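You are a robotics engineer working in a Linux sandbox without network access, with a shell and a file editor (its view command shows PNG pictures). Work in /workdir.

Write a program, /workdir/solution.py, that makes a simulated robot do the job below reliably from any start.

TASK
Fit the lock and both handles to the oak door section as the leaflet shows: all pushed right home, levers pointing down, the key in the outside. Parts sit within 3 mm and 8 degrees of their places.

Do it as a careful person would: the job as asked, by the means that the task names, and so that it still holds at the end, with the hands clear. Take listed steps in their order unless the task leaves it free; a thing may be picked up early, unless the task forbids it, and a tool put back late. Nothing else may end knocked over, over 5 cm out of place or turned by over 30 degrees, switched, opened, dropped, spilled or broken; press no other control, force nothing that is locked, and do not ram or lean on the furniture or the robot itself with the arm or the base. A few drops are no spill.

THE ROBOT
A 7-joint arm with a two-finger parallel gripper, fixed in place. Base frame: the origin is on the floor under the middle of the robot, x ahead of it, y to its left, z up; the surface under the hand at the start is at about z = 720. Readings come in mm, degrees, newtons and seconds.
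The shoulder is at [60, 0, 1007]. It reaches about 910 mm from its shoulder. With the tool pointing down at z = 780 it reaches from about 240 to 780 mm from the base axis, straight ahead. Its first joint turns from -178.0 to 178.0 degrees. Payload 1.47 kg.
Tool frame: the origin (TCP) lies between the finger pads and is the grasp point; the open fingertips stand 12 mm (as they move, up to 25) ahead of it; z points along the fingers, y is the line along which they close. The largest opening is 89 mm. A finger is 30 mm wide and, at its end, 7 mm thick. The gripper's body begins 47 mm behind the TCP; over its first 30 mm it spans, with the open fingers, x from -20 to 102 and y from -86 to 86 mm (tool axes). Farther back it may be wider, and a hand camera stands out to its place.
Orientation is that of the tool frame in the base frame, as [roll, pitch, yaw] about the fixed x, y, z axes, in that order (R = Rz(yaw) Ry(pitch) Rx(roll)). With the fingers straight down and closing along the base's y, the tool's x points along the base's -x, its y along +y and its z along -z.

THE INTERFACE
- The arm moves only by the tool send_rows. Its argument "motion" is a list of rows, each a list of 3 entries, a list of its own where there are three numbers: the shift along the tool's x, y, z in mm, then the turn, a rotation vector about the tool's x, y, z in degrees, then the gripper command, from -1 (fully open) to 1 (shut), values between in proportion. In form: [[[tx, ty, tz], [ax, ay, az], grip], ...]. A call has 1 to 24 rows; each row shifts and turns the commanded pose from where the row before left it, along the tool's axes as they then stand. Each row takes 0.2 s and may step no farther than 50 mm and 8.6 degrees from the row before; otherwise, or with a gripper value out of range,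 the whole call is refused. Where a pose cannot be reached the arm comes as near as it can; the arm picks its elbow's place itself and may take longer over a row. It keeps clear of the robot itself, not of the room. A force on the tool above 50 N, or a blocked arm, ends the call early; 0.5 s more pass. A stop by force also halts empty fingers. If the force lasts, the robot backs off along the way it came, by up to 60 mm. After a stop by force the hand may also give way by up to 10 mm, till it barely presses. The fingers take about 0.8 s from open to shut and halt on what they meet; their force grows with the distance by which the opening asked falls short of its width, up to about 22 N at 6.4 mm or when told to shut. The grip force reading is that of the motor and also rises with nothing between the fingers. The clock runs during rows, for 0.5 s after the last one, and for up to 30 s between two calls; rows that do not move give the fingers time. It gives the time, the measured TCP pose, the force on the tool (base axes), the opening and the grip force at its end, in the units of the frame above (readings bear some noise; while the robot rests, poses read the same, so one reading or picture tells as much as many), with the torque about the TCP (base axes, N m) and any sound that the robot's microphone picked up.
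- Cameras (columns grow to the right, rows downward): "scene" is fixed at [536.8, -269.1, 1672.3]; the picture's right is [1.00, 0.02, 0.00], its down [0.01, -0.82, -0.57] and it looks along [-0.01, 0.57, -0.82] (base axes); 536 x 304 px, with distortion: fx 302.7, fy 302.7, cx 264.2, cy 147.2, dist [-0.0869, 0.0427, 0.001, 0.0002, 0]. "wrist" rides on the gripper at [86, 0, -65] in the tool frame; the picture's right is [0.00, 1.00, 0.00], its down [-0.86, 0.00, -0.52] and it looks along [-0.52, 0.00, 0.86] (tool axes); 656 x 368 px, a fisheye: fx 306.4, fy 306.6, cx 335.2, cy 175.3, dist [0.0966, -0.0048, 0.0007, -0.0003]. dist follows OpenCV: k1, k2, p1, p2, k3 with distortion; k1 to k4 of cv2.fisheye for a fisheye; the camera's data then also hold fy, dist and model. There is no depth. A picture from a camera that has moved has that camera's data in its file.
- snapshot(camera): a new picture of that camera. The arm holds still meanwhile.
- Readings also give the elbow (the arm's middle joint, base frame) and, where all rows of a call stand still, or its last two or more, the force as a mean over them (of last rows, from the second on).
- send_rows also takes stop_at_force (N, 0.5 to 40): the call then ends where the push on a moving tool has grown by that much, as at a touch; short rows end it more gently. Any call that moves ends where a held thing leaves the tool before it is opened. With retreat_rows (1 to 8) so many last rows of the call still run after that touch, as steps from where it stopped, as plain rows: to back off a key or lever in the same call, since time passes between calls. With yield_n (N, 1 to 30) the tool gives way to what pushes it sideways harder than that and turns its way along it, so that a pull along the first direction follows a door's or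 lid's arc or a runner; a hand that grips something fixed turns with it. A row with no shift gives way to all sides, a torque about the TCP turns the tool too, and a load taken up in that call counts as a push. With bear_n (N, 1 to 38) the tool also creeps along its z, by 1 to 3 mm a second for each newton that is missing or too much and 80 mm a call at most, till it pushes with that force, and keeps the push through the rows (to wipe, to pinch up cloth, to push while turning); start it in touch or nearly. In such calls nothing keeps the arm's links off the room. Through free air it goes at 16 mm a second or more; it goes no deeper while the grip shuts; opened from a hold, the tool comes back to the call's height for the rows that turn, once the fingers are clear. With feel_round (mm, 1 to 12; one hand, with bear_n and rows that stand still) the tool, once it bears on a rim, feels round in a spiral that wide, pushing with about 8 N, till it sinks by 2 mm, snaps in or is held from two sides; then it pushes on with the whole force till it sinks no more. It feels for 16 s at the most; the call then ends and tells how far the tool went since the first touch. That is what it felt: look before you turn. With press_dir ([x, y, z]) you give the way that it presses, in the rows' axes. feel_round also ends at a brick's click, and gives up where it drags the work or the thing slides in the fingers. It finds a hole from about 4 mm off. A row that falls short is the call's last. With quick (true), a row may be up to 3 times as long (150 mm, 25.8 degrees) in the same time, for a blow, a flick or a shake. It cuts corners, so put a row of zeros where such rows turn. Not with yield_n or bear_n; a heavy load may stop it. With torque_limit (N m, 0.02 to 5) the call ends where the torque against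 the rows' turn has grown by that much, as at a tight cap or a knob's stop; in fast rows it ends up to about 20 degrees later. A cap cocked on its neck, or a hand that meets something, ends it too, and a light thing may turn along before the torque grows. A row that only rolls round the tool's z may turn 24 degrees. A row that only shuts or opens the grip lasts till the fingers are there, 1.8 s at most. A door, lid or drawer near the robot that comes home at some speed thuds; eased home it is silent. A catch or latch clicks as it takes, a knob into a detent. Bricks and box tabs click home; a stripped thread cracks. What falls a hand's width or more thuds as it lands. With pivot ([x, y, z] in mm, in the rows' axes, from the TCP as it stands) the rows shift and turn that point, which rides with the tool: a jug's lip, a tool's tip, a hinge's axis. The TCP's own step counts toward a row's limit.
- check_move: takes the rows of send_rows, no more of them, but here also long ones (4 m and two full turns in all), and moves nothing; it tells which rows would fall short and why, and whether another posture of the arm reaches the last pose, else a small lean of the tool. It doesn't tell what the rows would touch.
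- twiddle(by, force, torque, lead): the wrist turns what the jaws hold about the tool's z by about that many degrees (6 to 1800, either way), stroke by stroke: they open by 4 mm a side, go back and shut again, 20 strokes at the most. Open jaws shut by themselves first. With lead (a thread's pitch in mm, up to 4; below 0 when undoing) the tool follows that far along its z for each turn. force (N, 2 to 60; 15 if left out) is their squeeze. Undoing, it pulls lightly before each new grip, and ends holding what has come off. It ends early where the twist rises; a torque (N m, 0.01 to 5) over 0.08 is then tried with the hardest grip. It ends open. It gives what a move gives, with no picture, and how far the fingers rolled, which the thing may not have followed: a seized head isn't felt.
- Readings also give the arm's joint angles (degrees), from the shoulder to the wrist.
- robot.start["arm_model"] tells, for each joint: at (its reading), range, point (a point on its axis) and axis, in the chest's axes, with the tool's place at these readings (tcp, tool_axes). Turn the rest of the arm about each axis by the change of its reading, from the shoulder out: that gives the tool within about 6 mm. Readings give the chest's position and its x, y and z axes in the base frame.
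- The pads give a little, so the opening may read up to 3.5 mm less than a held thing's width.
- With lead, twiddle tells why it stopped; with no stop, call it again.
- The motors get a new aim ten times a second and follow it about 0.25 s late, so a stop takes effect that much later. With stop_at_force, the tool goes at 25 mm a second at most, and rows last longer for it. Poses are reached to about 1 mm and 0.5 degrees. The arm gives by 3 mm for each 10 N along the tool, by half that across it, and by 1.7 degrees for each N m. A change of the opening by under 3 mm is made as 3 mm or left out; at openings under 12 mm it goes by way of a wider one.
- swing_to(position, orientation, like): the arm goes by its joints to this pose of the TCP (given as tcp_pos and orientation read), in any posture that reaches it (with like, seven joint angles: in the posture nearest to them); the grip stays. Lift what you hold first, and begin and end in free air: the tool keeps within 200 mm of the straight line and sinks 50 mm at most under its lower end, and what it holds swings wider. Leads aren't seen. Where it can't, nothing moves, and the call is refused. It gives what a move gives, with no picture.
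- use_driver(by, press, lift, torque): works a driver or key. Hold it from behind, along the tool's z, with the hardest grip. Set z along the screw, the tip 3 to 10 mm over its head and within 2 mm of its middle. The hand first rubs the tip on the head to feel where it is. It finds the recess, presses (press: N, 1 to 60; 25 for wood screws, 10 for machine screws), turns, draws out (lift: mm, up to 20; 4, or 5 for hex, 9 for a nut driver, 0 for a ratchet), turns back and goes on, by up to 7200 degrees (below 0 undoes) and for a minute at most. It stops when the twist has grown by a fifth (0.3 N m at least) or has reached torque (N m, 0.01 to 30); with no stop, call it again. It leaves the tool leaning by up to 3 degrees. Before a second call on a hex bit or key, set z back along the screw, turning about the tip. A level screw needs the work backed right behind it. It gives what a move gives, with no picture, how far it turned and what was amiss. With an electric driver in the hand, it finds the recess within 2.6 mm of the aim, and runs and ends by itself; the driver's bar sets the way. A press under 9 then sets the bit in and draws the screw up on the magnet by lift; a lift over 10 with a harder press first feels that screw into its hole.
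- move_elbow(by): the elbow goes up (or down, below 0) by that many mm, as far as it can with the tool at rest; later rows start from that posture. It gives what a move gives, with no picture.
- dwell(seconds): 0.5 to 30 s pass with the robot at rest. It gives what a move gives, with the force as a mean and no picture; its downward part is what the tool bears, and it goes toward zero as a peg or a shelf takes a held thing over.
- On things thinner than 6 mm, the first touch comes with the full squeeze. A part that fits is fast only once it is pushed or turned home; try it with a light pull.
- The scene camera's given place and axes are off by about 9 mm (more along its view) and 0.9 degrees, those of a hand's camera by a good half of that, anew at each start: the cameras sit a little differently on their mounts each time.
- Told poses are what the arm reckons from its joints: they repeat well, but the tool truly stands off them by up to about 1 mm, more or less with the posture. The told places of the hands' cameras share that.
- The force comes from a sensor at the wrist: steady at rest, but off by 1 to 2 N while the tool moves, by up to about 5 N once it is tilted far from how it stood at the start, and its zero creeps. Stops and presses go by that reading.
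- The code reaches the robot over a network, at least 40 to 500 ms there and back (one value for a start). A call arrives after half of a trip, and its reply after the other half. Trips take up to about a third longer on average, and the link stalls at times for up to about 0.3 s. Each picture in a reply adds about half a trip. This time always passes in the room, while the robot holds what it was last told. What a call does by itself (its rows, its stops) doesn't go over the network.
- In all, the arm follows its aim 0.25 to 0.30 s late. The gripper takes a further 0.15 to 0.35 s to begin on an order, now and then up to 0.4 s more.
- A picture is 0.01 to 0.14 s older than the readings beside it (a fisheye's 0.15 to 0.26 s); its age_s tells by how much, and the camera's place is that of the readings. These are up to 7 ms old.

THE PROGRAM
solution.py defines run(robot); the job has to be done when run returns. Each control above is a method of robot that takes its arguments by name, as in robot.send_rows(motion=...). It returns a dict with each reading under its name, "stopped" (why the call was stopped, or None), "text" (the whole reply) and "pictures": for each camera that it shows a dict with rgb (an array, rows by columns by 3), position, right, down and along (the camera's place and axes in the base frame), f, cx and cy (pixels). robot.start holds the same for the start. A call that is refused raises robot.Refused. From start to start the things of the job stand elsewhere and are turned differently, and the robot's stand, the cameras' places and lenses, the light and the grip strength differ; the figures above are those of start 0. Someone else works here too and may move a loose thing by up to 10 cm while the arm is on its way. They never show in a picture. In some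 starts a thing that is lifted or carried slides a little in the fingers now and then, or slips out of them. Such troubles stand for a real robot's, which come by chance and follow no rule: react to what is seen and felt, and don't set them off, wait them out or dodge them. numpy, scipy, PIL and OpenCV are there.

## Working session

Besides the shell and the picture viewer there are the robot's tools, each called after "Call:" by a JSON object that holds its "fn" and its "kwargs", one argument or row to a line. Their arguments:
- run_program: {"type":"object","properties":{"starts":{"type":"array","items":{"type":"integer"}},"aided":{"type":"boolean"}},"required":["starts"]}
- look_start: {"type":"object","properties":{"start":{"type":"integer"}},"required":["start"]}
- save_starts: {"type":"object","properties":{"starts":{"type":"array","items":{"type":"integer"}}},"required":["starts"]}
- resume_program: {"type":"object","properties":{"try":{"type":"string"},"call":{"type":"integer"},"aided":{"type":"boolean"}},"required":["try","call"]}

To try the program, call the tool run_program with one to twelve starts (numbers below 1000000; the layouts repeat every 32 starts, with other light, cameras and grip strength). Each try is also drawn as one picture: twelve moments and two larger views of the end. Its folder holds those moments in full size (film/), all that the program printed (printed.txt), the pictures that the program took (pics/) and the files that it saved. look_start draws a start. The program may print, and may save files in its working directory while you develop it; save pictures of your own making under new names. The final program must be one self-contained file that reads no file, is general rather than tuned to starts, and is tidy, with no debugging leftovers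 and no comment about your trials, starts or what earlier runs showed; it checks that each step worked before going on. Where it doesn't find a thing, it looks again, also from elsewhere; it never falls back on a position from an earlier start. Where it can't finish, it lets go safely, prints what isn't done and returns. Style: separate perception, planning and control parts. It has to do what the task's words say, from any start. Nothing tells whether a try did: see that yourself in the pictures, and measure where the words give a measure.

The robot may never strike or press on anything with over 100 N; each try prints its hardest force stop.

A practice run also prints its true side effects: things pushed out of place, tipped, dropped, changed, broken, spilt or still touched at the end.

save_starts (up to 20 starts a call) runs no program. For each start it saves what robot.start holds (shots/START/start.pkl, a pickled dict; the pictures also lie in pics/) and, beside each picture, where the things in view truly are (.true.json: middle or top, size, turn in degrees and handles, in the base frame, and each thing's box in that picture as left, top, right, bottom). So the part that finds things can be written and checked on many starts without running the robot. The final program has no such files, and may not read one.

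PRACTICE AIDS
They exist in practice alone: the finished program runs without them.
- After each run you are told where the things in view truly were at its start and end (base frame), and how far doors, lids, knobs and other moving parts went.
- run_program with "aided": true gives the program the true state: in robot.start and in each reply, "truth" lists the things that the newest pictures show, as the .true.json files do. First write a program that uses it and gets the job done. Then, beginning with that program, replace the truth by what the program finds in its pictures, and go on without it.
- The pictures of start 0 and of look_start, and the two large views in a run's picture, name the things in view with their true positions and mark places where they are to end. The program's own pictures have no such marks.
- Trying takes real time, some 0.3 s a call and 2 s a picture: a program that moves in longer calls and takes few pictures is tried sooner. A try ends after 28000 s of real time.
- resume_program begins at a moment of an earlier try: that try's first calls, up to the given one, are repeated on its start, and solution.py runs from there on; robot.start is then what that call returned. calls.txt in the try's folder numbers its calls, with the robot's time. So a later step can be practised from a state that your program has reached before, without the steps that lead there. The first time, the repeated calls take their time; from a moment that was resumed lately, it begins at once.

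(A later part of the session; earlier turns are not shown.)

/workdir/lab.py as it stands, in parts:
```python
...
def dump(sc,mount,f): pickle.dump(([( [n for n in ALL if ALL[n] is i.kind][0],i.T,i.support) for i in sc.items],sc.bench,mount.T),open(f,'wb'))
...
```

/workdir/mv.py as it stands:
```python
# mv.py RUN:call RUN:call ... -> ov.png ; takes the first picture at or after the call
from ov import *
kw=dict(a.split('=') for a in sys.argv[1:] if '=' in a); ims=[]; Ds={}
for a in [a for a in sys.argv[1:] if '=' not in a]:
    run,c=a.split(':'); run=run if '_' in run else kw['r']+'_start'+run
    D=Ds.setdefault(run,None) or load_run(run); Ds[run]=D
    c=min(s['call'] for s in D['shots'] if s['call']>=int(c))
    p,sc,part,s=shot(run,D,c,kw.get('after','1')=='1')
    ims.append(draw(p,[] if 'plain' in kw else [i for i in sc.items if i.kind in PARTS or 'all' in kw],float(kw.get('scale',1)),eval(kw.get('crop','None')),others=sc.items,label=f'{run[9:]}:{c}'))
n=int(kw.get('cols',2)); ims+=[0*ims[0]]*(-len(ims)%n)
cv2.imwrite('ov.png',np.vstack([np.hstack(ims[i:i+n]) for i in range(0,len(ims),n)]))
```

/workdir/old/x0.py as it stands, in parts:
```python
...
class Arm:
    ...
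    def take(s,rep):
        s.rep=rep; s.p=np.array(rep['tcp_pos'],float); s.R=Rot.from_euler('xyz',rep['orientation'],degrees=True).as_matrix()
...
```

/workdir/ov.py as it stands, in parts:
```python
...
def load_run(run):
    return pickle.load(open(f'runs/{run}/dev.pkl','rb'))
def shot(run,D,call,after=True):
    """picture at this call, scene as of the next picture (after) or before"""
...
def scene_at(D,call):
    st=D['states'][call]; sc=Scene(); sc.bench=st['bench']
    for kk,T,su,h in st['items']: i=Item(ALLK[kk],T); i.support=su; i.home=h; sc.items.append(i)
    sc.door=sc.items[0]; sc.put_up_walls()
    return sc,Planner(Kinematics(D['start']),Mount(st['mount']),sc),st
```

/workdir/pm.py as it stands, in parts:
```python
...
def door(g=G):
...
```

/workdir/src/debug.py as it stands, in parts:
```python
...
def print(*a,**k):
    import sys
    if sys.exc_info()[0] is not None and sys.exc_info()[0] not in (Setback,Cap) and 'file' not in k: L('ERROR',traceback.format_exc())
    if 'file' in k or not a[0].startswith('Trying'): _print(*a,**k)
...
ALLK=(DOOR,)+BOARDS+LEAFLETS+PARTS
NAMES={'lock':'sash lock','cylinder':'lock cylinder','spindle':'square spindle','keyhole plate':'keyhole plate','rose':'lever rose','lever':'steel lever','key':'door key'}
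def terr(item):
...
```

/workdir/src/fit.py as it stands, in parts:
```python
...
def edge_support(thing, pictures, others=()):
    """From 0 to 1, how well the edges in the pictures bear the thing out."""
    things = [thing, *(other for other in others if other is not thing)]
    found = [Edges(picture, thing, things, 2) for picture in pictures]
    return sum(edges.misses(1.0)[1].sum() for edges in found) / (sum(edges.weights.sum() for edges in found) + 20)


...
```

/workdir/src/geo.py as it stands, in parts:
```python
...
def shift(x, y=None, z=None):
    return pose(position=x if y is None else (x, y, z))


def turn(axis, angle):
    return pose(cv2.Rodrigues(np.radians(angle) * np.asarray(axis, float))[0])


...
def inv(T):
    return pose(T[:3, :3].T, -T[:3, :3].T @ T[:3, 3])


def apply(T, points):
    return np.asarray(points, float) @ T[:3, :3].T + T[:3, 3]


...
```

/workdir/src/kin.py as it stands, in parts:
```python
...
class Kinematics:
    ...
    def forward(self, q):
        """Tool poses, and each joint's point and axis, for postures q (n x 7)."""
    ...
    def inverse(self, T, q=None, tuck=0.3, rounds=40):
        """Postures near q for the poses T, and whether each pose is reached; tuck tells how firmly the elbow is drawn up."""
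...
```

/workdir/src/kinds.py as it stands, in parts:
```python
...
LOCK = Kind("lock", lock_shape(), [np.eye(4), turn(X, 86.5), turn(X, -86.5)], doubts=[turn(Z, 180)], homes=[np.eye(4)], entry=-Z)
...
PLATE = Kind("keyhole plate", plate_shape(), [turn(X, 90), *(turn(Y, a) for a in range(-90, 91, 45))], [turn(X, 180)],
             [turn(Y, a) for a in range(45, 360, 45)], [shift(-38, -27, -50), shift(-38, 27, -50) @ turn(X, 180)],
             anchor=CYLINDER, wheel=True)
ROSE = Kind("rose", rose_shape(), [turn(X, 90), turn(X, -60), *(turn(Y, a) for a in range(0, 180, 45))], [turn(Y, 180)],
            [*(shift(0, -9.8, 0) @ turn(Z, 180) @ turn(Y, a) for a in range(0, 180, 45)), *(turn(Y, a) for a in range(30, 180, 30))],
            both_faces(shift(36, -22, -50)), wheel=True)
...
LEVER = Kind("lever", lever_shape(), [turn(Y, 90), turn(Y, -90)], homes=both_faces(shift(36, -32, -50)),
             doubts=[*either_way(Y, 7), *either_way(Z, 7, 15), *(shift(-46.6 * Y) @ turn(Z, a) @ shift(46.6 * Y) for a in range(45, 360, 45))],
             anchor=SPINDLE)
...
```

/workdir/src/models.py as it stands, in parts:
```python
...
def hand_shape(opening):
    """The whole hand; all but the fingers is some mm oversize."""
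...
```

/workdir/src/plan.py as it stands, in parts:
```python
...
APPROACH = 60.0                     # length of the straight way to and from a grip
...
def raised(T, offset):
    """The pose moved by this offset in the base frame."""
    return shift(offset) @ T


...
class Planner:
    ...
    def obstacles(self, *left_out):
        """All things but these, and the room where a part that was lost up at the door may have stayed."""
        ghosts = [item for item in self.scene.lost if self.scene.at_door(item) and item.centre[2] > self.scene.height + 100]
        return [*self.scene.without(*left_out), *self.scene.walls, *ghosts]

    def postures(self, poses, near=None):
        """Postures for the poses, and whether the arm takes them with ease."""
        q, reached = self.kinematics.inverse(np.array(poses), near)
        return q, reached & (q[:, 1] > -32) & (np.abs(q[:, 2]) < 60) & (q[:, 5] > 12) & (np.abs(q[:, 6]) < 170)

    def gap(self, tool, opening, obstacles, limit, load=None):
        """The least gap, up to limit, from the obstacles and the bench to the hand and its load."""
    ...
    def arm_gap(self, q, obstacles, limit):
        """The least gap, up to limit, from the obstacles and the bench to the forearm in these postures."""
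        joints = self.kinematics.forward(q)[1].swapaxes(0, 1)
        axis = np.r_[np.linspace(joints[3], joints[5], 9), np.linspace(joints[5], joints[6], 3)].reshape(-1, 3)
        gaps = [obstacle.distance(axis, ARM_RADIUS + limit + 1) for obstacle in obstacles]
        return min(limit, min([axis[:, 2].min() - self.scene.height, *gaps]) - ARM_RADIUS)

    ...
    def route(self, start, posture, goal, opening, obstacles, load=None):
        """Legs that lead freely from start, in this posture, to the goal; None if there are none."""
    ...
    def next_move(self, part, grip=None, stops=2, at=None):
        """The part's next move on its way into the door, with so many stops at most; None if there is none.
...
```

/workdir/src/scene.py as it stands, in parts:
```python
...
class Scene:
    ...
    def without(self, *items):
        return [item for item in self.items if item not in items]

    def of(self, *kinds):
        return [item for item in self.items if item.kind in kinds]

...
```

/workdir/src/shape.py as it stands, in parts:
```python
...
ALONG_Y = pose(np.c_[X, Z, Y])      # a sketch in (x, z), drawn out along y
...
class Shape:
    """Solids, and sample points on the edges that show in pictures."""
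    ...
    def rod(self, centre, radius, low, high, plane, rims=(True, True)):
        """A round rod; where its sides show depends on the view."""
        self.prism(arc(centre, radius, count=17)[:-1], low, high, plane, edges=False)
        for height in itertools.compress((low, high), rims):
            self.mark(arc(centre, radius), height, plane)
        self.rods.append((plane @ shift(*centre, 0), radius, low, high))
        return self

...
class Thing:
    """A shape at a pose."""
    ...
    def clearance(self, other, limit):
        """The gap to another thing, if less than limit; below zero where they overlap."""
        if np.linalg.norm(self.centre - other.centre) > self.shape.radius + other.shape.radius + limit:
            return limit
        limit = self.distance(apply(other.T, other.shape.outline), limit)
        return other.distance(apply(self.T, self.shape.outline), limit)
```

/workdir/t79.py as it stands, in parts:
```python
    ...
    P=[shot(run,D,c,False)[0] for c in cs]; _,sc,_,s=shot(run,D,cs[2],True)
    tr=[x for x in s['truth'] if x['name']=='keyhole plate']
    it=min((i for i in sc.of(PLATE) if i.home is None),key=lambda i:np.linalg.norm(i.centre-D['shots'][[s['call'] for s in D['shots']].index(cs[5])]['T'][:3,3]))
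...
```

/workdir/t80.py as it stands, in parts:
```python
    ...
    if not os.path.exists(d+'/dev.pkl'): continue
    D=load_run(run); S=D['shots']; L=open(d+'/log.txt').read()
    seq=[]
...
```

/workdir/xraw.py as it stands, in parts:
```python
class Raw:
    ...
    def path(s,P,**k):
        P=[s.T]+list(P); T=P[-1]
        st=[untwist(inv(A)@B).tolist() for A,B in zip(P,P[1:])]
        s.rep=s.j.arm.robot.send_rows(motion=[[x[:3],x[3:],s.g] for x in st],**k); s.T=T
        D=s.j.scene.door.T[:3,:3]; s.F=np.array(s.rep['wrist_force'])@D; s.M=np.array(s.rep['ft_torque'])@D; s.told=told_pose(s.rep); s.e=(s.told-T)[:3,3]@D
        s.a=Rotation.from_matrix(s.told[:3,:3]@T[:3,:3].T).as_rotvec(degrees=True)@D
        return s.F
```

View /workdir/ov.png

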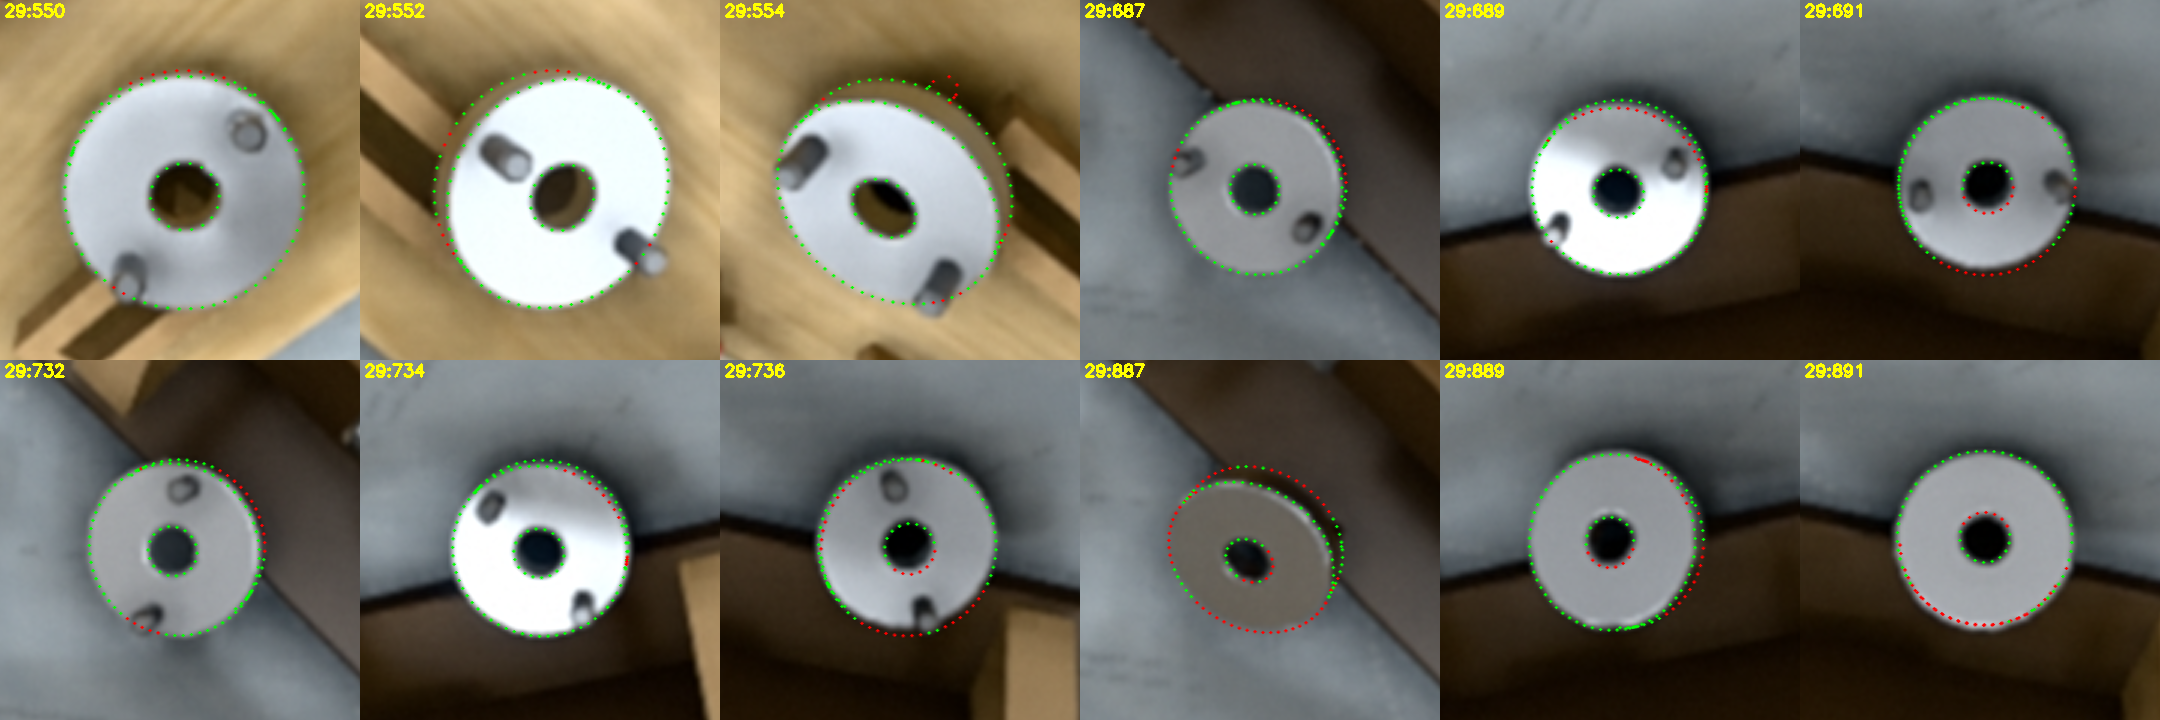

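```bash
cd /workdir && cat > t81.py <<'E'
from ov import *
import re,time
PEGS=Shape(2.5)
for x in (-19.2,19.2): PEGS.rod((x,0),2.75,0,12.4,ALONG_Y)
cases=[]
for d in sorted(glob.glob('runs/04[3-9]_*')):
    run=d[5:]
    if not os.path.exists(d+'/dev.pkl'): continue
    L=open(d+'/log.txt').read(); D=None
    for m in re.finditer(r'\[(\d+)\] == (rose|keyhole plate) at \[(.*?)\].*\n(?:.*route.*\n)*\[(\d+)\]  review 3',L):
        c0,c1=int(m.group(1)),int(m.group(4)); pos=np.array(m.group(3).split(),float)
        if pos[2]>22.5: continue
        D=D or load_run(run); cs=[s['call'] for s in D['shots'] if c0<s['call']<=c1]
        if len(cs)!=3: continue
        P=[shot(run,D,c,False)[0] for c in cs]; _,sc,_,s=shot(run,D,cs[2],True)
        its=[i for i in sc.of(ROSE,PLATE) if i.home is None and np.linalg.norm(apply(inv(sc.foot),i.centre)-pos)<25]
        if not its: continue
        it=its[0]; tr=[x for s in D['shots'] if s['call'] in cs for x in s['truth'] if x['name'] in('lever rose','keyhole plate')]
        x=min(tr,key=lambda x:np.linalg.norm(it.centre-x['centre']),default=None)
        if x is None: continue
        cases.append((run,c0,cs,it.kind.name,it.T,x))
        mid=it.T@shift(0,-4.9 if it.kind is ROSE else 0,0)
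        up=mid@turn(Z,180) if mid[2,1]<0 else mid
        sup=[]
        for a in range(0,180,6):
            T=up@shift(0,4.9,0)@turn(Y,a); sup.append(edge_support(Thing(PEGS,T),P,sc.without(it)))
        k=int(np.argmax(sup))
        print(run[:11],c0,it.kind.name[:4],x['name'][-5:],f'up {it.T[2,1]:.2f} err {np.linalg.norm(it.centre-x["centre"]):.0f} sup {it.support:.2f} pegs {sup[k]:.2f} at {6*k} med {np.median(sup):.2f}')
pickle.dump(cases,open('disc_cases.pkl','wb'))
E
python3 t81.py
```

```text
045_start10 3699 rose  rose up -0.87 err 1 sup 0.71 pegs 0.06 at 48 med 0.03
045_start11 641 keyh plate up 1.00 err 1 sup 0.63 pegs 0.13 at 168 med 0.03
045_start12 3761 rose  rose up 1.00 err 1 sup 0.58 pegs 0.40 at 0 med 0.03
045_start12 3791 rose  rose up 1.00 err 1 sup 0.57 pegs 0.37 at 0 med 0.04
045_start12 4458 rose plate up 1.00 err 7 sup 0.45 pegs 0.18 at 6 med 0.05
045_start12 6714 rose plate up 1.00 err 7 sup 0.45 pegs 0.21 at 0 med 0.06
045_start12 6747 rose plate up 1.00 err 7 sup 0.45 pegs 0.15 at 0 med 0.04
045_start12 7478 rose plate up 1.00 err 7 sup 0.45 pegs 0.16 at 174 med 0.05
045_start12 8086 rose plate up 1.00 err 7 sup 0.44 pegs 0.15 at 6 med 0.04
045_start12 9257 rose plate up 1.00 err 7 sup 0.44 pegs 0.18 at 174 med 0.05
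045_start12 9293 rose plate up 1.00 err 7 sup 0.46 pegs 0.17 at 162 med 0.04
045_start13 3617 rose  rose up 1.00 err 2 sup 0.66 pegs 0.50 at 0 med 0.06
045_start13 3651 rose  rose up 1.00 err 2 sup 0.58 pegs 0.40 at 0 med 0.04
045_start15 760 rose  rose up 1.00 err 1 sup 0.62 pegs 0.48 at 0 med 0.04
045_start15 863 rose  rose up 1.00 err 1 sup 0.45 pegs 0.33 at 0 med 0.03
045_start16 734 rose  rose up -0.87 err 10 sup 0.63 pegs 0.36 at 30 med 0.05
045_start16 906 keyh plate up 1.00 err 1 sup 0.63 pegs 0.14 at 0 med 0.04
045_start16 1071 rose  rose up -1.00 err 13 sup 0.63 pegs 0.43 at 36 med 0.03
045_start17 3815 rose  rose up 1.00 err 1 sup 0.63 pegs 0.40 at 0 med 0.03
045_start17 3849 rose  rose up 1.00 err 0 sup 0.60 pegs 0.41 at 0 med 0.03
045_start18 677 rose  rose up -1.00 err 1 sup 0.71 pegs 0.08 at 156 med 0.05
045_start19 2857 rose plate up 1.00 err 8 sup 0.36 pegs 0.11 at 0 med 0.04
045_start19 2875 rose plate up 1.00 err 8 sup 0.34 pegs 0.10 at 12 med 0.04
045_start19 2905 rose plate up 1.00 err 8 sup 0.38 pegs 0.14 at 0 med 0.03
045_start20 450 keyh plate up 1.00 err 0 sup 0.61 pegs 0.10 at 168 med 0.03
045_start20 489 keyh plate up 0.95 err 1 sup 0.67 pegs 0.16 at 162 med 0.05
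045_start20 643 rose  rose up 0.00 err 1 sup 0.38 pegs 0.19 at 0 med 0.06
045_start20 840 keyh plate up 1.00 err 0 sup 0.57 pegs 0.12 at 168 med 0.04
045_start21 2507 keyh plate up 0.95 err 1 sup 0.62 pegs 0.15 at 162 med 0.04
047_start23 550 rose  rose up -0.87 err 0 sup 0.66 pegs 0.06 at 30 med 0.03
047_start25 350 rose  rose up 1.00 err 1 sup 0.61 pegs 0.40 at 0 med 0.03
047_start28 365 rose  rose up -0.00 err 1 sup 0.47 pegs 0.15 at 114 med 0.08
048_start1 389 rose  rose up -0.87 err 1 sup 0.78 pegs 0.06 at 72 med 0.04
048_start2 363 rose  rose up 1.00 err 1 sup 0.70 pegs 0.45 at 0 med 0.05
048_start2 400 rose  rose up 0.98 err 1 sup 0.65 pegs 0.38 at 0 med 0.03
048_start29 258 keyh plate up 1.00 err 0 sup 0.58 pegs 0.15 at 168 med 0.03
048_start29 466 rose  rose up -0.93 err 13 sup 0.72 pegs 0.44 at 60 med 0.05
048_start29 548 rose  rose up -0.93 err 13 sup 0.72 pegs 0.42 at 66 med 0.05
048_start29 684 rose  rose up -0.87 err 10 sup 0.65 pegs 0.31 at 12 med 0.04
048_start29 729 rose  rose up -0.87 err 10 sup 0.67 pegs 0.29 at 120 med 0.04
048_start29 803 rose  rose up 1.00 err 0 sup 0.57 pegs 0.35 at 0 med 0.02
048_start29 884 rose  rose up -0.76 err 1 sup 0.59 pegs 0.05 at 66 med 0.03
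048_start3 428 rose  rose up 1.00 err 1 sup 0.69 pegs 0.48 at 0 med 0.03
048_start31 799 rose  rose up -0.87 err 1 sup 0.76 pegs 0.06 at 18 med 0.03
048_start31 844 rose  rose up -0.87 err 1 sup 0.76 pegs 0.05 at 120 med 0.03
048_start5 351 keyh plate up 0.93 err 2 sup 0.71 pegs 0.17 at 0 med 0.07
048_start5 532 rose  rose up 0.99 err 1 sup 0.70 pegs 0.41 at 0 med 0.02
048_start5 576 keyh plate up 1.00 err 1 sup 0.68 pegs 0.14 at 12 med 0.04
048_start5 743 rose  rose up 1.00 err 2 sup 0.68 pegs 0.40 at 0 med 0.03
048_start5 777 rose  rose up 1.00 err 1 sup 0.67 pegs 0.41 at 0 med 0.03
048_start6 489 rose  rose up -0.86 err 1 sup 0.47 pegs 0.14 at 30 med 0.11
```

```bash
cd /workdir && W=190 ./lg 048_start26 40 130 "confirm\|reg \|anchor"; echo; W=150 ./lg 048_start11 40 75; W=150 ./lg 048_start11 545 790 "confirm\|reg \|held 0\|anchor\|picked\|  aim\|inspect\|lead\|touch"
```

```text
[42]  review 3 leafle 0.63 d1.6/0 lock 0.58 d1.3/2 0s
[42]  plan st[  0.  35. 196.] c10.7 take 4/-32 0.9 leave 0/1 0.0 sh0 1s
[53]  held 0.58 w73.9 [ 0.1  0.8 -0.2 -0.1  0.  -0.1] err [-0.9  0.4 -1.1]  
[55]  held 0.57 w73.9 [-0.   0.1  0.  -0.1  0.  -0. ] err [-0.9  0.5 -0.7]  
[55]  picked F [-0.1 -0.4 -4.5]
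[55]  carry st[  0.  35. 196.] c1.0 take - leave 0/1 0.0 sh0
[58]  held 0.54 w73.9 [ 0.1  0.2 -0.  -0.2  0.   0. ] err [-0.7  0.2 -0.7]  
[58]   aim [ 0.  -0.   0.3] [-0.1 -0.  -0. ]
[60]  held 0.56 w73.9 [ 0.   0.2 -0.  -0.2  0.   0.1] err [-1.2  0.6 -0.7]  
[60]   aim [ 0.1 -0.3 -0. ] [-0.1 -0.   0. ]
[62]   lead -1.5 -> 0.1 F [ 0.4 -0.7 -1.1] off [ 0.1 -0.3 -0. ]
[66] == lock at [ -0.   4. 197.] clock 149 cpu 150 wall 871
[72]  review 3 lock 0.58 d1.2/0 0s
[72]  plan HOME0 c5.5 take 90/176 0.3 leave 0/1 1.2 sh11 1s
[84]    stop: row 1: the force on the tool passed its limit at 50 N (the readings are from after the stop); the commanded po F [-1.4  0.7 -0.5] []
[86]  held 0.44 w22.0 [ 1.2 -0.1 -1.7 -0.   0.4  0.2] err [ 0.9  3.7 -0.6]  
[88]  held 0.41 w22.0 [-0.5 -0.  -0.6  0.   0.1  0.1] err [ 1.1  2.9 -0.6]  
[88]  picked F [ 0.1 -0.6 -5.5]
[88]  carry HOME0 c0.7 take - leave 1/1 0.7 sh10
[92]  held 0.45 w22.0 [-0.5  0.1 -0.7  0.1  0.  -0.1] err [-1.9  0.5  1.8]  
[92]   aim [0.5 0.1 0.8] [ 0.1 -0.   0.1]
[94]  held 0.50 w22.0 [-0.2  0.  -0.4  0.1  0.2 -0.1] err [-2.2  0.3  1.3]  
[94]   aim [0.4 0.1 0.8] [ 0.1 -0.   0. ]
[96]   lead 67.0 -> 68.8 F [-1.3 -0.3 -3.1] off [0.4 0.1 0.8]
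[98]  held 0.51 w22.0 [ 0.   0.  -0.1  0.   0.2 -0.1] err [-2.5  0.3  0.9]  
[100]   lead 59.8 -> 68.4 F [-1.1 -0.1 -3.3] off [-0.2  0.1  0.8]
[102]  held 0.54 w22.0 [ 1.   0.   0.2  0.1  0.  -0. ] err [-0.8  0.2  0.8]  
[104]   lead 58.4 -> 67.4 F [-1.1 -0.1 -2.8] off [-0.7  0.2  0.8]
[106]  held 0.53 w22.0 [0.  0.  0.2 0.  0.  0. ] err [-1.1  0.   1.4]  
[110]   lead 10.0 -> 10.4 F [ 0.8 -0.5 -4.4] off [-1.3  0.3  0.8]
[114]  push lock 10
[122]   slide stop 7.8 short F [-0.6 -0.4  0.6]
[123]   press 10 moved [ -0.5   0.2 -18.1] left [ 0.5 -0.  -2.6]
[129]  inspect 2 lock0 0.65 -0.4(0.4) PROUD [] LOST [] 0s
[129] == cylinder at [  10. -324.   32.] clock 277 cpu 155 wall 995

[44]  review 3 lock b 0.62 d0.4/0 lock 0.53 d2.1/2 1s
[44]  plan st[ -0.  35. 196.] c11.0 take 4/143 1.3 leave 0/-165 0.0 sh0 1s
[59]  picked F [ 0.2  0.  -4.9]
[59]  carry st[ -0.  35. 196.] c1.0 take - leave 0/-166 0.0 sh0
[59]  route None 1s q [  34.1   20.3    3.3  123.4    3.8   33.9 -146.6]
[59] SETBACK there is no free way
[60]  parking st[259. 159.  11.] c0.0 take - leave 3/-8 0.0 sh0 0s
[64]   aim [-0.  0.  0.] [0. 0. 0.]
[66]   aim [ 0. -0.  0.] [-0.  0.  0.]
[68]   lead -6.0 -> 0.5 F [-1.   0.3 -2.4] off [ 0. -0.  0.]
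[72] == lock at [259. 189.   9.] clock 154 cpu 130 wall 816
[545] == lever at [-168.  110.   15.] clock 996 cpu 209 wall 1706
[554]  review 3 lever 0.47 d0.9/1 2s
[554]  plan st[-215. -275.  125.] c8.9 take 32/-37 1.5 leave 59/-16 0.8 sh0 3s
[561]  review 2 lever 0.41 d3.8/2 1s
[563]  route None 2s q [-60.6  -6.9  -4.8 135.7   8.8  48.3 -71.1]
[563] SETBACK there is no free way
[563] == lever at [-124. -110.   10.] clock 1039 cpu 221 wall 1757
[570]  review 3 lever 0.48 d0.4/0 2s
[570]  plan st[-218. -263.  125.] c7.2 take 38/-132 1.1 leave 52/-32 0.0 sh0 2s
[574]  review 2 lever 0.40 d0.4/0 1s
[580] SETBACK the lever is not where it was
[582] == lever at [-167.  111.   15.] clock 1081 cpu 228 wall 1798
[591]  review 3 lever 0.47 d1.7/0 2s
[591]   tumbled lever 5 0.47 e2 6s
[591]  plan st[-218. -263.  125.] c8.1 take 32/-36 1.1 leave 59/-32 0.8 sh0 2s
[598]  review 2 lever 0.14 d47.3/180 GONE 4s
[598] == search ['lever'] ['lever']
[613]  review 9 cylind 0.69 d0.9/0 leafle 0.63 d2.6/1 key 0.71 d1.2/0 0s
[613]  found lever 0.53 [ -89. -146.   10.] up[ 1. -0.  0.] e1 26s
[613] SETBACK something is not where it was
[613] == lever at [ -89. -146.   10.] clock 1154 cpu 276 wall 1954
[621]  review 3 cylind 0.66 d0.6/0 lever 0.43 d0.8/1 3s
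[621]   tumbled lever 7 0.43 e1 5s
[621]  plan st[-218. -262.  124.] c7.2 take 38/-132 1.2 leave 52/-32 0.0 sh0 3s
[626]  review 2 cylind 0.57 d1.0/0 key 0.72 d2.1/0 0s
[639]  carry st[-218. -262.  124.] c1.4 take - leave 52/-32 0.1 sh0
[657] == lever at [-189. -261.   72.] clock 1286 cpu 292 wall 2090
[664]  review 3 cylind 0.63 d1.9/0 key 0.71 d2.3/0 lever 0.53 d1.0/0 2s
[664]  plan HOME0 c0.0 take 0/60 0.0 leave 0/-68 0.0 sh0 1s
[677]  carry HOME0 c0.0 take - leave 0/-69 0.0 sh0
[707]   press 10 moved [-0.2 14.7  0.6] left [0.2 3.7 0.2]
[712]  push lever 10
[720]   slide stop 7.1 short F [-0.3 -1.  -0.5]
[721]   press 10 moved [-0.6  4.9  4. ] left [ 0.4  2.4 -2.4]
[731] == lever at [-167.  111.   16.] clock 1402 cpu 302 wall 2252
[738]  review 3 lever 0.46 d1.4/1 2s
[738]   tumbled lever 5 0.47 e2 5s
[738]  plan st[-162. -214.  122.] c8.9 take 33/-37 1.5 leave 59/-138 0.8 sh0 3s
[745]  review 2 key 0.71 d1.0/0 0s
[747]  route None 1s q [-61.6  -8.9   0.  138.2   9.3  47.4 -67.6]
[747] SETBACK there is no free way
[747] == lever at [-167.  111.   15.] clock 1449 cpu 317 wall 2305
[756]  review 3 lever 0.49 d0.7/1 2s
[756]   tumbled lever 5 0.49 e2 4s
[756]  plan st[-162. -214.  122.] c8.9 take 32/-37 1.5 leave 59/-138 0.8 sh0 2s
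[763]  review 2 key 0.70 d0.7/0 0s
[763]  route None 1s q [-61.4  -8.9  -0.2 138.3   9.3  47.3 -67.7]
[763] SETBACK there is no free way
[763] == lever at [-167.  111.   14.] clock 1495 cpu 332 wall 2353
[772]  review 3 lever 0.47 d2.0/0 2s
[772]   tumbled lever 5 0.47 e2 6s
[772]  plan st[-181.  200.  123.] c8.2 take 32/-36 1.2 leave 59/-76 0.8 sh0 2s
[776]  review 2 lock b 0.67 d0.6/0 0s
```

```bash
cd /workdir && cat t76.py; grep -c "no free way" runs/04[5-8]*/log.txt | grep -v ":0"; python3 mv.py r=048 26:80 26:82 26:84 26:86 cols=2 scale=1.3
```

```text
# plan + routes for a part
from t68 import *
for a in sys.argv[1:]:
    sc,pl,part=why(*a.split(':')); t=time.process_time(); m=pl.next_move(part)
    if m is None: print(a,'NONE'); continue
    print(a,'cost',round(m.cost,1),'site',m.site.home,m.site.base and m.site.base.kind.name,'open',m.take.opening,'away',m.take.away,'lift',m.take.lift,'steep',steepness(m.take.tool).round(),steepness(m.leave.tool).round(),f'{time.process_time()-t:.0f}s')
    V=pl.views_round(part,3); q=pl.postures([V[-1]])[0][0]
    r=pl.route(V[-1],q,raised(m.take.tool,APPROACH*m.take.away),m.take.opening,pl.obstacles()); print('  route in',r and len(r))
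    S=raised(m.take.tool,m.take.lift); q=pl.postures([S])[0][0]; held=inv(m.grip.tool)
    r=pl.route(S,q,raised(m.site.T,-(m.site.depth+24)*m.site.way)@m.grip.tool,m.grip.width,pl.obstacles(part),(part.shape,held)); print('  route on',r and len(r),f'{time.process_time()-t:.0f}s')
runs/045_start11/log.txt:1
runs/045_start19/log.txt:1
runs/045_start21/log.txt:1
runs/047_start13/log.txt:2
runs/047_start29/log.txt:1
runs/047_start30/log.txt:1
runs/048_start11/log.txt:4
runs/048_start29/log.txt:1
```

View /workdir/ov.png

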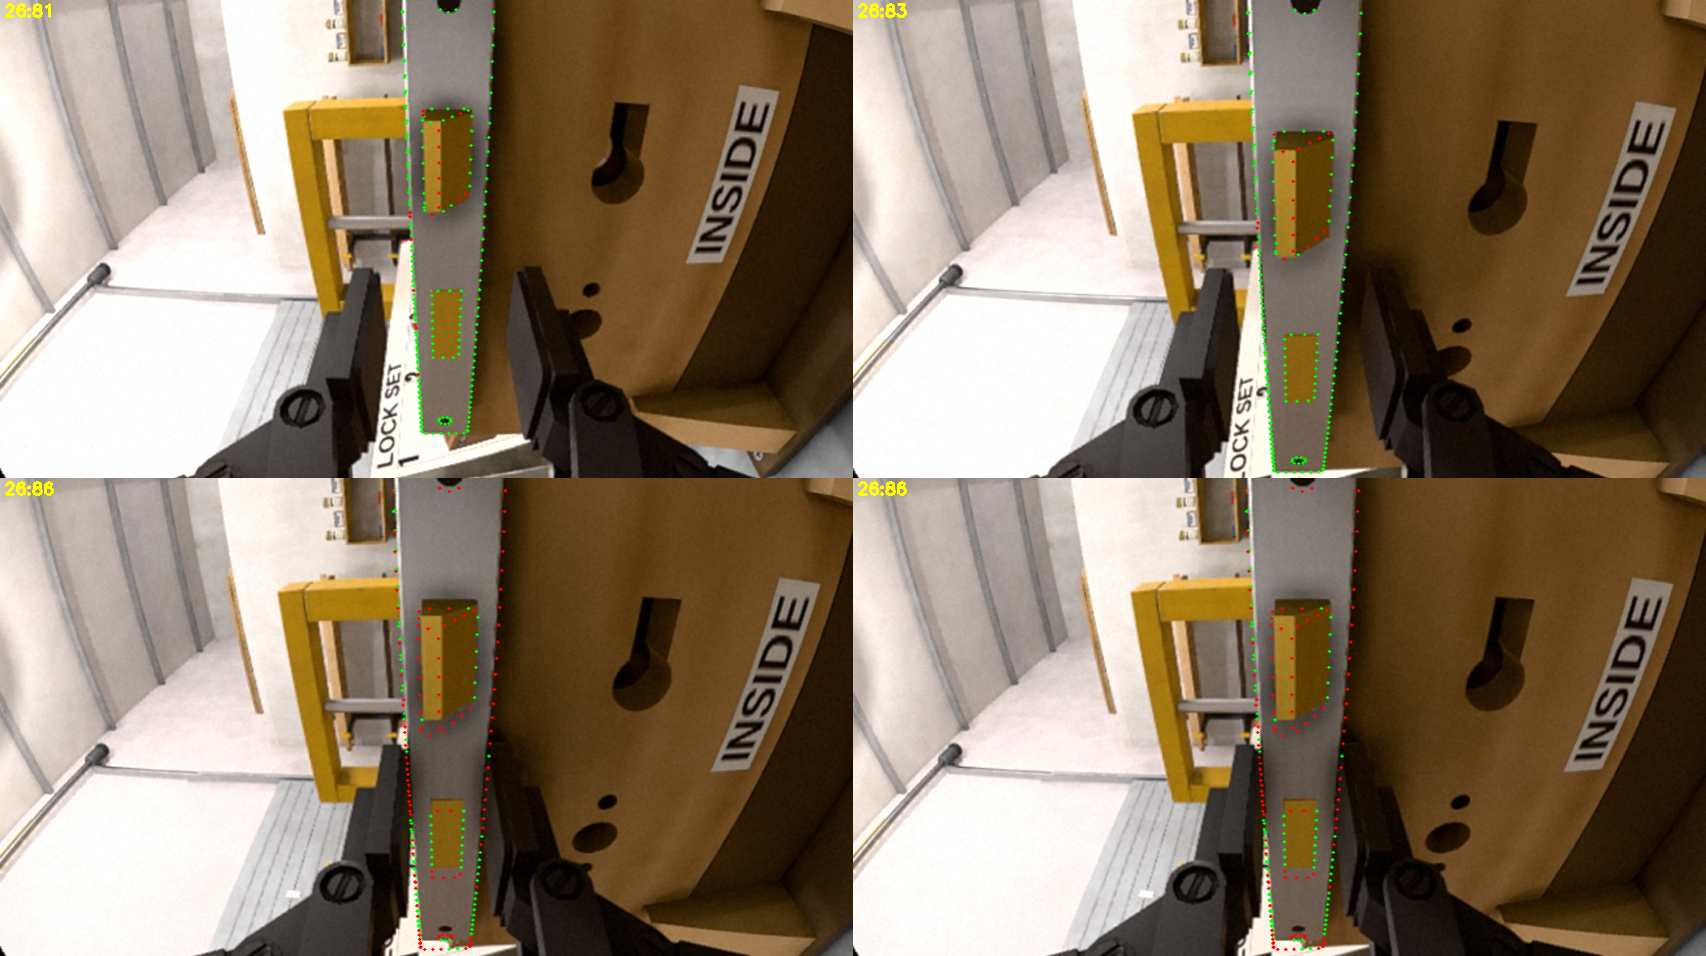

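```bash
cd /workdir && grep -h -B3 "passed its limit" runs/04[3-8]*/log.txt | cut -c1-150 | grep -v "reg \|confirm"; grep -c "passed its limit" runs/04[3-8]*/log.txt | grep -v ":0"; grep -h "plan HOME0 c.* take \(8\|9\)[0-9]/" runs/04[3-8]*/log.txt | wc -l; cat > t82.py <<'E'
from ov import *
run='048_start26'; D=load_run(run)
for c in (83,86,88):
    p,sc,part,s=shot(run,D,c)
    print(c,apply(inv(sc.door.T),s['T'][:3,3]),s['width'],[round(Thing(hand_shape(w),s['T']).clearance(sc.door,20),1) for w in (38,22)],[apply(inv(sc.door.T),i.T[:3,3]) for i in sc.of(LOCK)],[apply(inv(sc.door.T),np.array(x['centre'])) for x in s['truth'] if x['name']=='sash lock'],[apply(inv(sc.door.T),i.centre) for i in sc.of(LOCK)])
E
python3 t82.py; sed -n 1,45p src/models.py
```

```text
[215]   slide stop 4.6 short F [-1.8  1.6  4.3]
[216]   press 9 moved [ 0.4 -0.4 -5.9] left [-0.9  0.3 -4.5]
[216] pressed [-0.4  0.   0.7] [ 0.8  0.4 -0.5]
[217]    stop: row 10: the force on the tool passed its limit at 50 N (the readings are from after the stop); the commanded p F [-0.6 -0.6  3.4] []
--
[75]  inspect 4  PROUD [] LOST [] 0s
[75] == lock at [ -31. -166.   50.] clock 170 cpu 117 wall 582
[77]    stop: the force on the tool passed its limit at 63 N (the readings are from after the stop); the commanded pose is n F [ 1.8  5.3 -1.2] []
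[77] SETBACK the arm was stopped on its way
[77] == lock at [ -31. -166.   50.] clock 205 cpu 117 wall 599
[79]    stop: the force on the tool passed its limit at 56 N (the readings are from after the stop); the commanded pose is n F [-1.6  4.6  1.4] []
[79] SETBACK the arm was stopped on its way
[79] == lock at [ -31. -166.   50.] clock 209 cpu 118 wall 604
[80]    stop: the force on the tool passed its limit at 56 N (the readings are from after the stop); the commanded pose is n F [-1.1  5.5  3.2] []
[80] SETBACK the arm was stopped on its way
[80] == lock at [ -31. -166.   50.] clock 211 cpu 118 wall 607
[81]    stop: the force on the tool passed its limit at 62 N (the readings are from after the stop); the commanded pose is n F [-2.1  4.8  3.4] []
[81] SETBACK the arm was stopped on its way
[81] == lock at [ -31. -166.   50.] clock 212 cpu 119 wall 609
[82]    stop: the force on the tool passed its limit at 54 N (the readings are from after the stop); the commanded pose is n F [-3.4  4.3  4.6] []
[82] SETBACK the arm was stopped on its way
[82] == lock at [ -31. -166.   50.] clock 214 cpu 119 wall 611
[83]    stop: the force on the tool passed its limit at 67 N (the readings are from after the stop); the commanded pose is n F [-2.2  6.2  3.5] []
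[83] SETBACK the arm was stopped on its way
[83] == lock at [ -31. -166.   50.] clock 216 cpu 119 wall 613
[84]    stop: the force on the tool passed its limit at 55 N (the readings are from after the stop); the commanded pose is n F [-3.   5.   1.8] []
--
[84]    stop: row 1: the force on the tool passed its limit at 50 N (the readings are from after the stop); the commanded po F [-1.4  0.7 -0.5] []
runs/044_start0/log.txt:1
runs/045_start14/log.txt:7
runs/048_start26/log.txt:1
14
83 [ 1.31 51.05  6.44] 38.1 [np.float64(4.4), np.float64(3.6)] [array([ 1.96, 35.22,  6.4 ])] [array([1.28, 3.96, 6.96])] [array([1.74, 4.57, 6.88])]
86 [ 1.31 51.62  6.24] 22.0 [np.float64(5.1), np.float64(4.3)] [array([ 1.96, 35.22,  6.4 ])] [array([-0.13, -0.28,  6.96])] [array([1.74, 4.57, 6.88])]
88 [ 1.73 50.78 50.94] 22.0 [np.float64(19.1), 20] [array([ 1.64, 32.62, 51.02])] [array([ 0.57, -0.98, 51.96])] [array([ 1.69,  1.97, 51.4 ])]
# =============================================================================
# Models of the hand and of the things on the bench
# =============================================================================

FULL_OPENING = 88.8
BOARD_THICKNESS = 8.6
DOOR_HEIGHT = 190.0                 # from the bench to the door's upper edge


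def fingertip(opening):
    """How far the fingertips stand ahead of the TCP; they swing on an arc."""
    return np.sqrt(55.0 ** 2 - (opening / 2 - 9) ** 2) - 30


def add_fingers(shape, opening):
    tip, pad = fingertip(opening), opening / 2
    for side in (-1, 1):
        shape.box(-15, 15, side * pad, side * (pad + 7.5), tip - 42, tip, edges=False)
        shape.box(-10.5, 10.5, side * (pad + 3), side * (pad + 13), tip - 42, tip - 11, edges=False)
        link = np.array([[pad + 3, tip - 44], [pad + 21, tip - 38], [pad + 50, tip - 68], [pad + 50, tip - 88], [10, -85]])
        shape.prism(link * (side, 1), -15, 15, ALONG_X, edges=False)
    return shape


@lru_cache(maxsize=None)
def fingers_shape(opening):
    return add_fingers(Shape(), opening)


@lru_cache(maxsize=None)
def hand_shape(opening):
    """The whole hand; all but the fingers is some mm oversize."""
    shape = add_fingers(Shape(), opening)
    shape.box(-25, 25, -57, 57, -85, -44, edges=False).box(-42, 42, -54, 54, -160, -80, edges=False)
    shape.box(-63, -30, -30, 30, -130, -80, edges=False)
    shape.prism(arc((0, 0), 48, count=9)[:-1], -300, -160, edges=False)
    return shape.prism([[30, -142], [121, -113], [121, -57], [67, -57], [30, -112]], -20, 20, ALONG_Y, edges=False)


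def keyhole(centre, radius, end, half):
    """The profile of a lock cylinder, its stem towards -x."""
    neck = np.degrees(np.arcsin(half / radius))
    return np.r_[arc(centre, radius, neck - 180, 180 - neck), [[end, centre[1] + half], [end, centre[1] - half]]]
```

```bash
cd /workdir && cat t68.py | head -20; cat > t83.py <<'E'
from ov import *
def case(run,c0,c1,name):
    D=load_run(run); sc,pl,st=scene_at(D,c0)
    s=[s for s in D['shots'] if s['call']<=c1][-1]
    _,sc2,part,_=shot(run,D,s['call']); sc.items=sc2.items; sc.door=sc.items[0]
    return D,sc,pl,s,part
if __name__=='__main__':
    D,sc,pl,s,_=case('048_start11',545,563,'lever')
    part=min(sc.of(LEVER),key=lambda i:np.linalg.norm(apply(inv(sc.foot),i.centre)-(-168,110,15)))
    m=pl.next_move(part); goal=raised(m.take.tool,APPROACH*m.take.away); ob=pl.obstacles()
    end,r=pl.postures([goal]); print(s['q'],end,r,goal[:3,3],s['T'][:3,3],m.take.opening)
    for tops in pl.tops(s['T'],goal,lambda T:pl.gap(T,m.take.opening,ob,30)):
        (first,last),reached=pl.kinematics.inverse(tops,np.r_[[s['q']],end],tuck=(0,0.3))
        sweep=np.linspace(first,last,12); P=pl.kinematics.forward(sweep)[0]
        print(tops[:,:3,3].round(),reached,last.round(),[round(pl.gap(T,m.take.opening,ob,30)) for T in P],round(pl.arm_gap(sweep,ob,10)))
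E
python3 t83.py | tr -d '\n' | sed 's/\[\[/\n[[/g' | cut -c1-230
```

```text
from ov import *
import collections
def why(run,c,name,k=3):
    D=load_run(run); c=min(k for k in D['states'] if k>=int(c)); sc,pl,st=scene_at(D,c)
    part=[p for p in sc.items if p.kind.name.startswith(name) and p.home is None and p.kind in PARTS][0]
    return sc,pl,part
if __name__=='__main__':
  for a in sys.argv[1:]:
    sc,pl,part=why(*a.split(':'))
    grips=pl.grips(part); costs=pl.grip_costs(part,grips); obs=pl.obstacles(part); lifts=pl.lifts(part,obs)
    print(a,'centre',part.centre.round(),'x axis',part.T[:3,0].round(2),'radial',unit(part.centre[:2]-(60,0)).round(2),len(grips),np.isfinite(costs).sum(),'lifts',lifts)
    for k in np.argsort(costs)[:np.isfinite(costs).sum()]:
        g=grips[k]; tool=part.T@g.tool; q,ok=pl.postures([tool]); q2,ok2=pl.kinematics.inverse(tool[None])
        if ok2[0]:
            gaps={o.kind.name if hasattr(o,'kind') else 'wall':round(Thing(hand_shape(round(g.width)),tool).clearance(o,9),1) for o in obs}
            print(f' c{costs[k]:.1f} w{g.width} pt{g.contact.point} steep{steepness(tool):.0f} ease{ok[0]} q{q[0].round()} arm{pl.arm_gap(q,obs,9):.0f}',{a:b for a,b in gaps.items() if b<4},'stance',pl.stance(tool,part,g.width,(g.width+16,g.width+9),obs) is not None,'take',pl.taking(part,g,lifts,obs) is not None)
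[-60.6  -6.9  -4.8 135.7   8.8  48.3 -71.1] 
[[ -0.52  10.87   0.38 133.07   3.67  68.34  27.37]] [ True] [363.96  12.42 804.6 ] [ 255.3 -374.4  908.4] 23.2
[[ 255. -374.  908.] [ 364.   12.  850.]] [ True  True] [ -0.   5.   0. 131.   4.  76.  28.] [30, 30, 30, 30, 30, 20, -9, -22, -22, -22, -18, 3] 10
[[ 255. -374.  920.] [ 364.   12.  920.]] [ True  True] [ -0.  -1.   0. 126.   3.  87.  28.] [30, 30, 30, 30, 30, 30, 5, -22, -22, -9, -1, 13] 10
[[ 255. -374.  990.] [ 364.   12.  990.]] [ True  True] [ -1.  -5.   0. 118.   3.  99.  29.] [30, 30, 30, 30, 30, 30, 30, 30, 30, 30, 30, 30] 10
[[ 255. -374. 1060.] [ 364.   12. 1060.]] [ True  True] [ -1.  -6.   0. 108.   3. 110.  30.] [30, 30, 30, 30, 30, 30, 30, 30, 30, 30, 30, 30] 10
[[ 255. -374. 1140.] [ 364.   12. 1140.]] [ True  True] [ -1.  -4.  -0.  93.   4. 124.  30.] [30, 30, 30, 30, 30, 30, 30, 30, 30, 30, 30, 30] 10
[[ 254. -372.  908.] [ 364.   12.  850.]] [ True  True] [ -0.   5.   0. 131.   4.  76.  28.] [30, 30, 30, 30, 30, 19, -9, -22, -22, -22, -18, 3] 10
[[ 254. -372.  920.] [ 364.   12.  920.]] [ True  True] [ -0.  -1.   0. 126.   3.  87.  28.] [30, 30, 30, 30, 30, 30, 5, -22, -22, -9, -1, 13] 10
[[ 254. -372.  990.] [ 364.   12.  990.]] [ True  True] [ -1.  -5.   0. 118.   3.  99.  29.] [30, 30, 30, 30, 30, 30, 30, 30, 30, 30, 30, 30] 10
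[[ 254. -372. 1060.] [ 364.   12. 1060.]] [ True  True] [ -1.  -6.   0. 108.   3. 110.  30.] [30, 30, 30, 30, 30, 30, 30, 30, 30, 30, 30, 30] 10
[[ 254. -372. 1140.] [ 364.   12. 1140.]] [ True  True] [ -1.  -4.  -0.  93.   4. 124.  30.] [30, 30, 30, 30, 30, 30, 30, 30, 30, 30, 30, 30] 10
[[ 254. -372.  908.] [ 364.   12.  850.]] [ True  True] [ -0.   5.   0. 131.   4.  76.  28.] [30, 30, 30, 30, 30, 19, -9, -22, -22, -22, -18, 3] 10
[[ 254. -372.  920.] [ 364.   12.  920.]] [ True  True] [ -0.  -1.   0. 126.   3.  87.  28.] [30, 30, 30, 30, 30, 30, 5, -22, -22, -9, -1, 13] 10
[[ 254. -372.  990.] [ 364.   12.  990.]] [ True  True] [ -1.  -5.   0. 118.   3.  99.  29.] [30, 30, 30, 30, 30, 30, 30, 30, 30, 30, 30, 30] 10
[[ 254. -372. 1060.] [ 364.   12. 1060.]] [ True  True] [ -1.  -6.   0. 108.   3. 110.  30.] [30, 30, 30, 30, 30, 30, 30, 30, 30, 30, 30, 30] 10
[[ 254. -372. 1140.] [ 364.   12. 1140.]] [ True  True] [ -1.  -4.  -0.  93.   4. 124.  30.] [30, 30, 30, 30, 30, 30, 30, 30, 30, 30, 30, 30] 10
[[ 325. -374.  908.] [ 314.   62.  850.]] [ True  True] [  6.  -3.   1. 141.   8.  74.  33.] [30, 30, 30, 30, 17, -12, -22, -22, -21, 3, 27, 30] 10
[[ 325. -374.  920.] [ 314.   62.  920.]] [ True  True] [  6. -10.   1. 136.   7.  86.  34.] [30, 30, 30, 30, 30, -6, -18, -8, 5, 13, 30, 30] 10
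[[ 325. -374.  990.] [ 314.   62.  990.]] [ True  True] [  6. -14.   1. 128.   7.  98.  35.] [30, 30, 30, 30, 30, 30, 30, 30, 30, 30, 30, 30] 10
[[ 325. -374. 1060.] [ 314.   62. 1060.]] [ True  True] [  5. -15.   1. 117.   8. 110.  37.] [30, 30, 30, 30, 30, 30, 30, 30, 30, 30, 30, 30] 10
[[ 325. -374. 1140.] [ 314.   62. 1140.]] [ True  True] [  5. -13.   1. 102.   8. 123.  38.] [30, 30, 30, 30, 30, 30, 30, 30, 30, 30, 30, 30] 10
```

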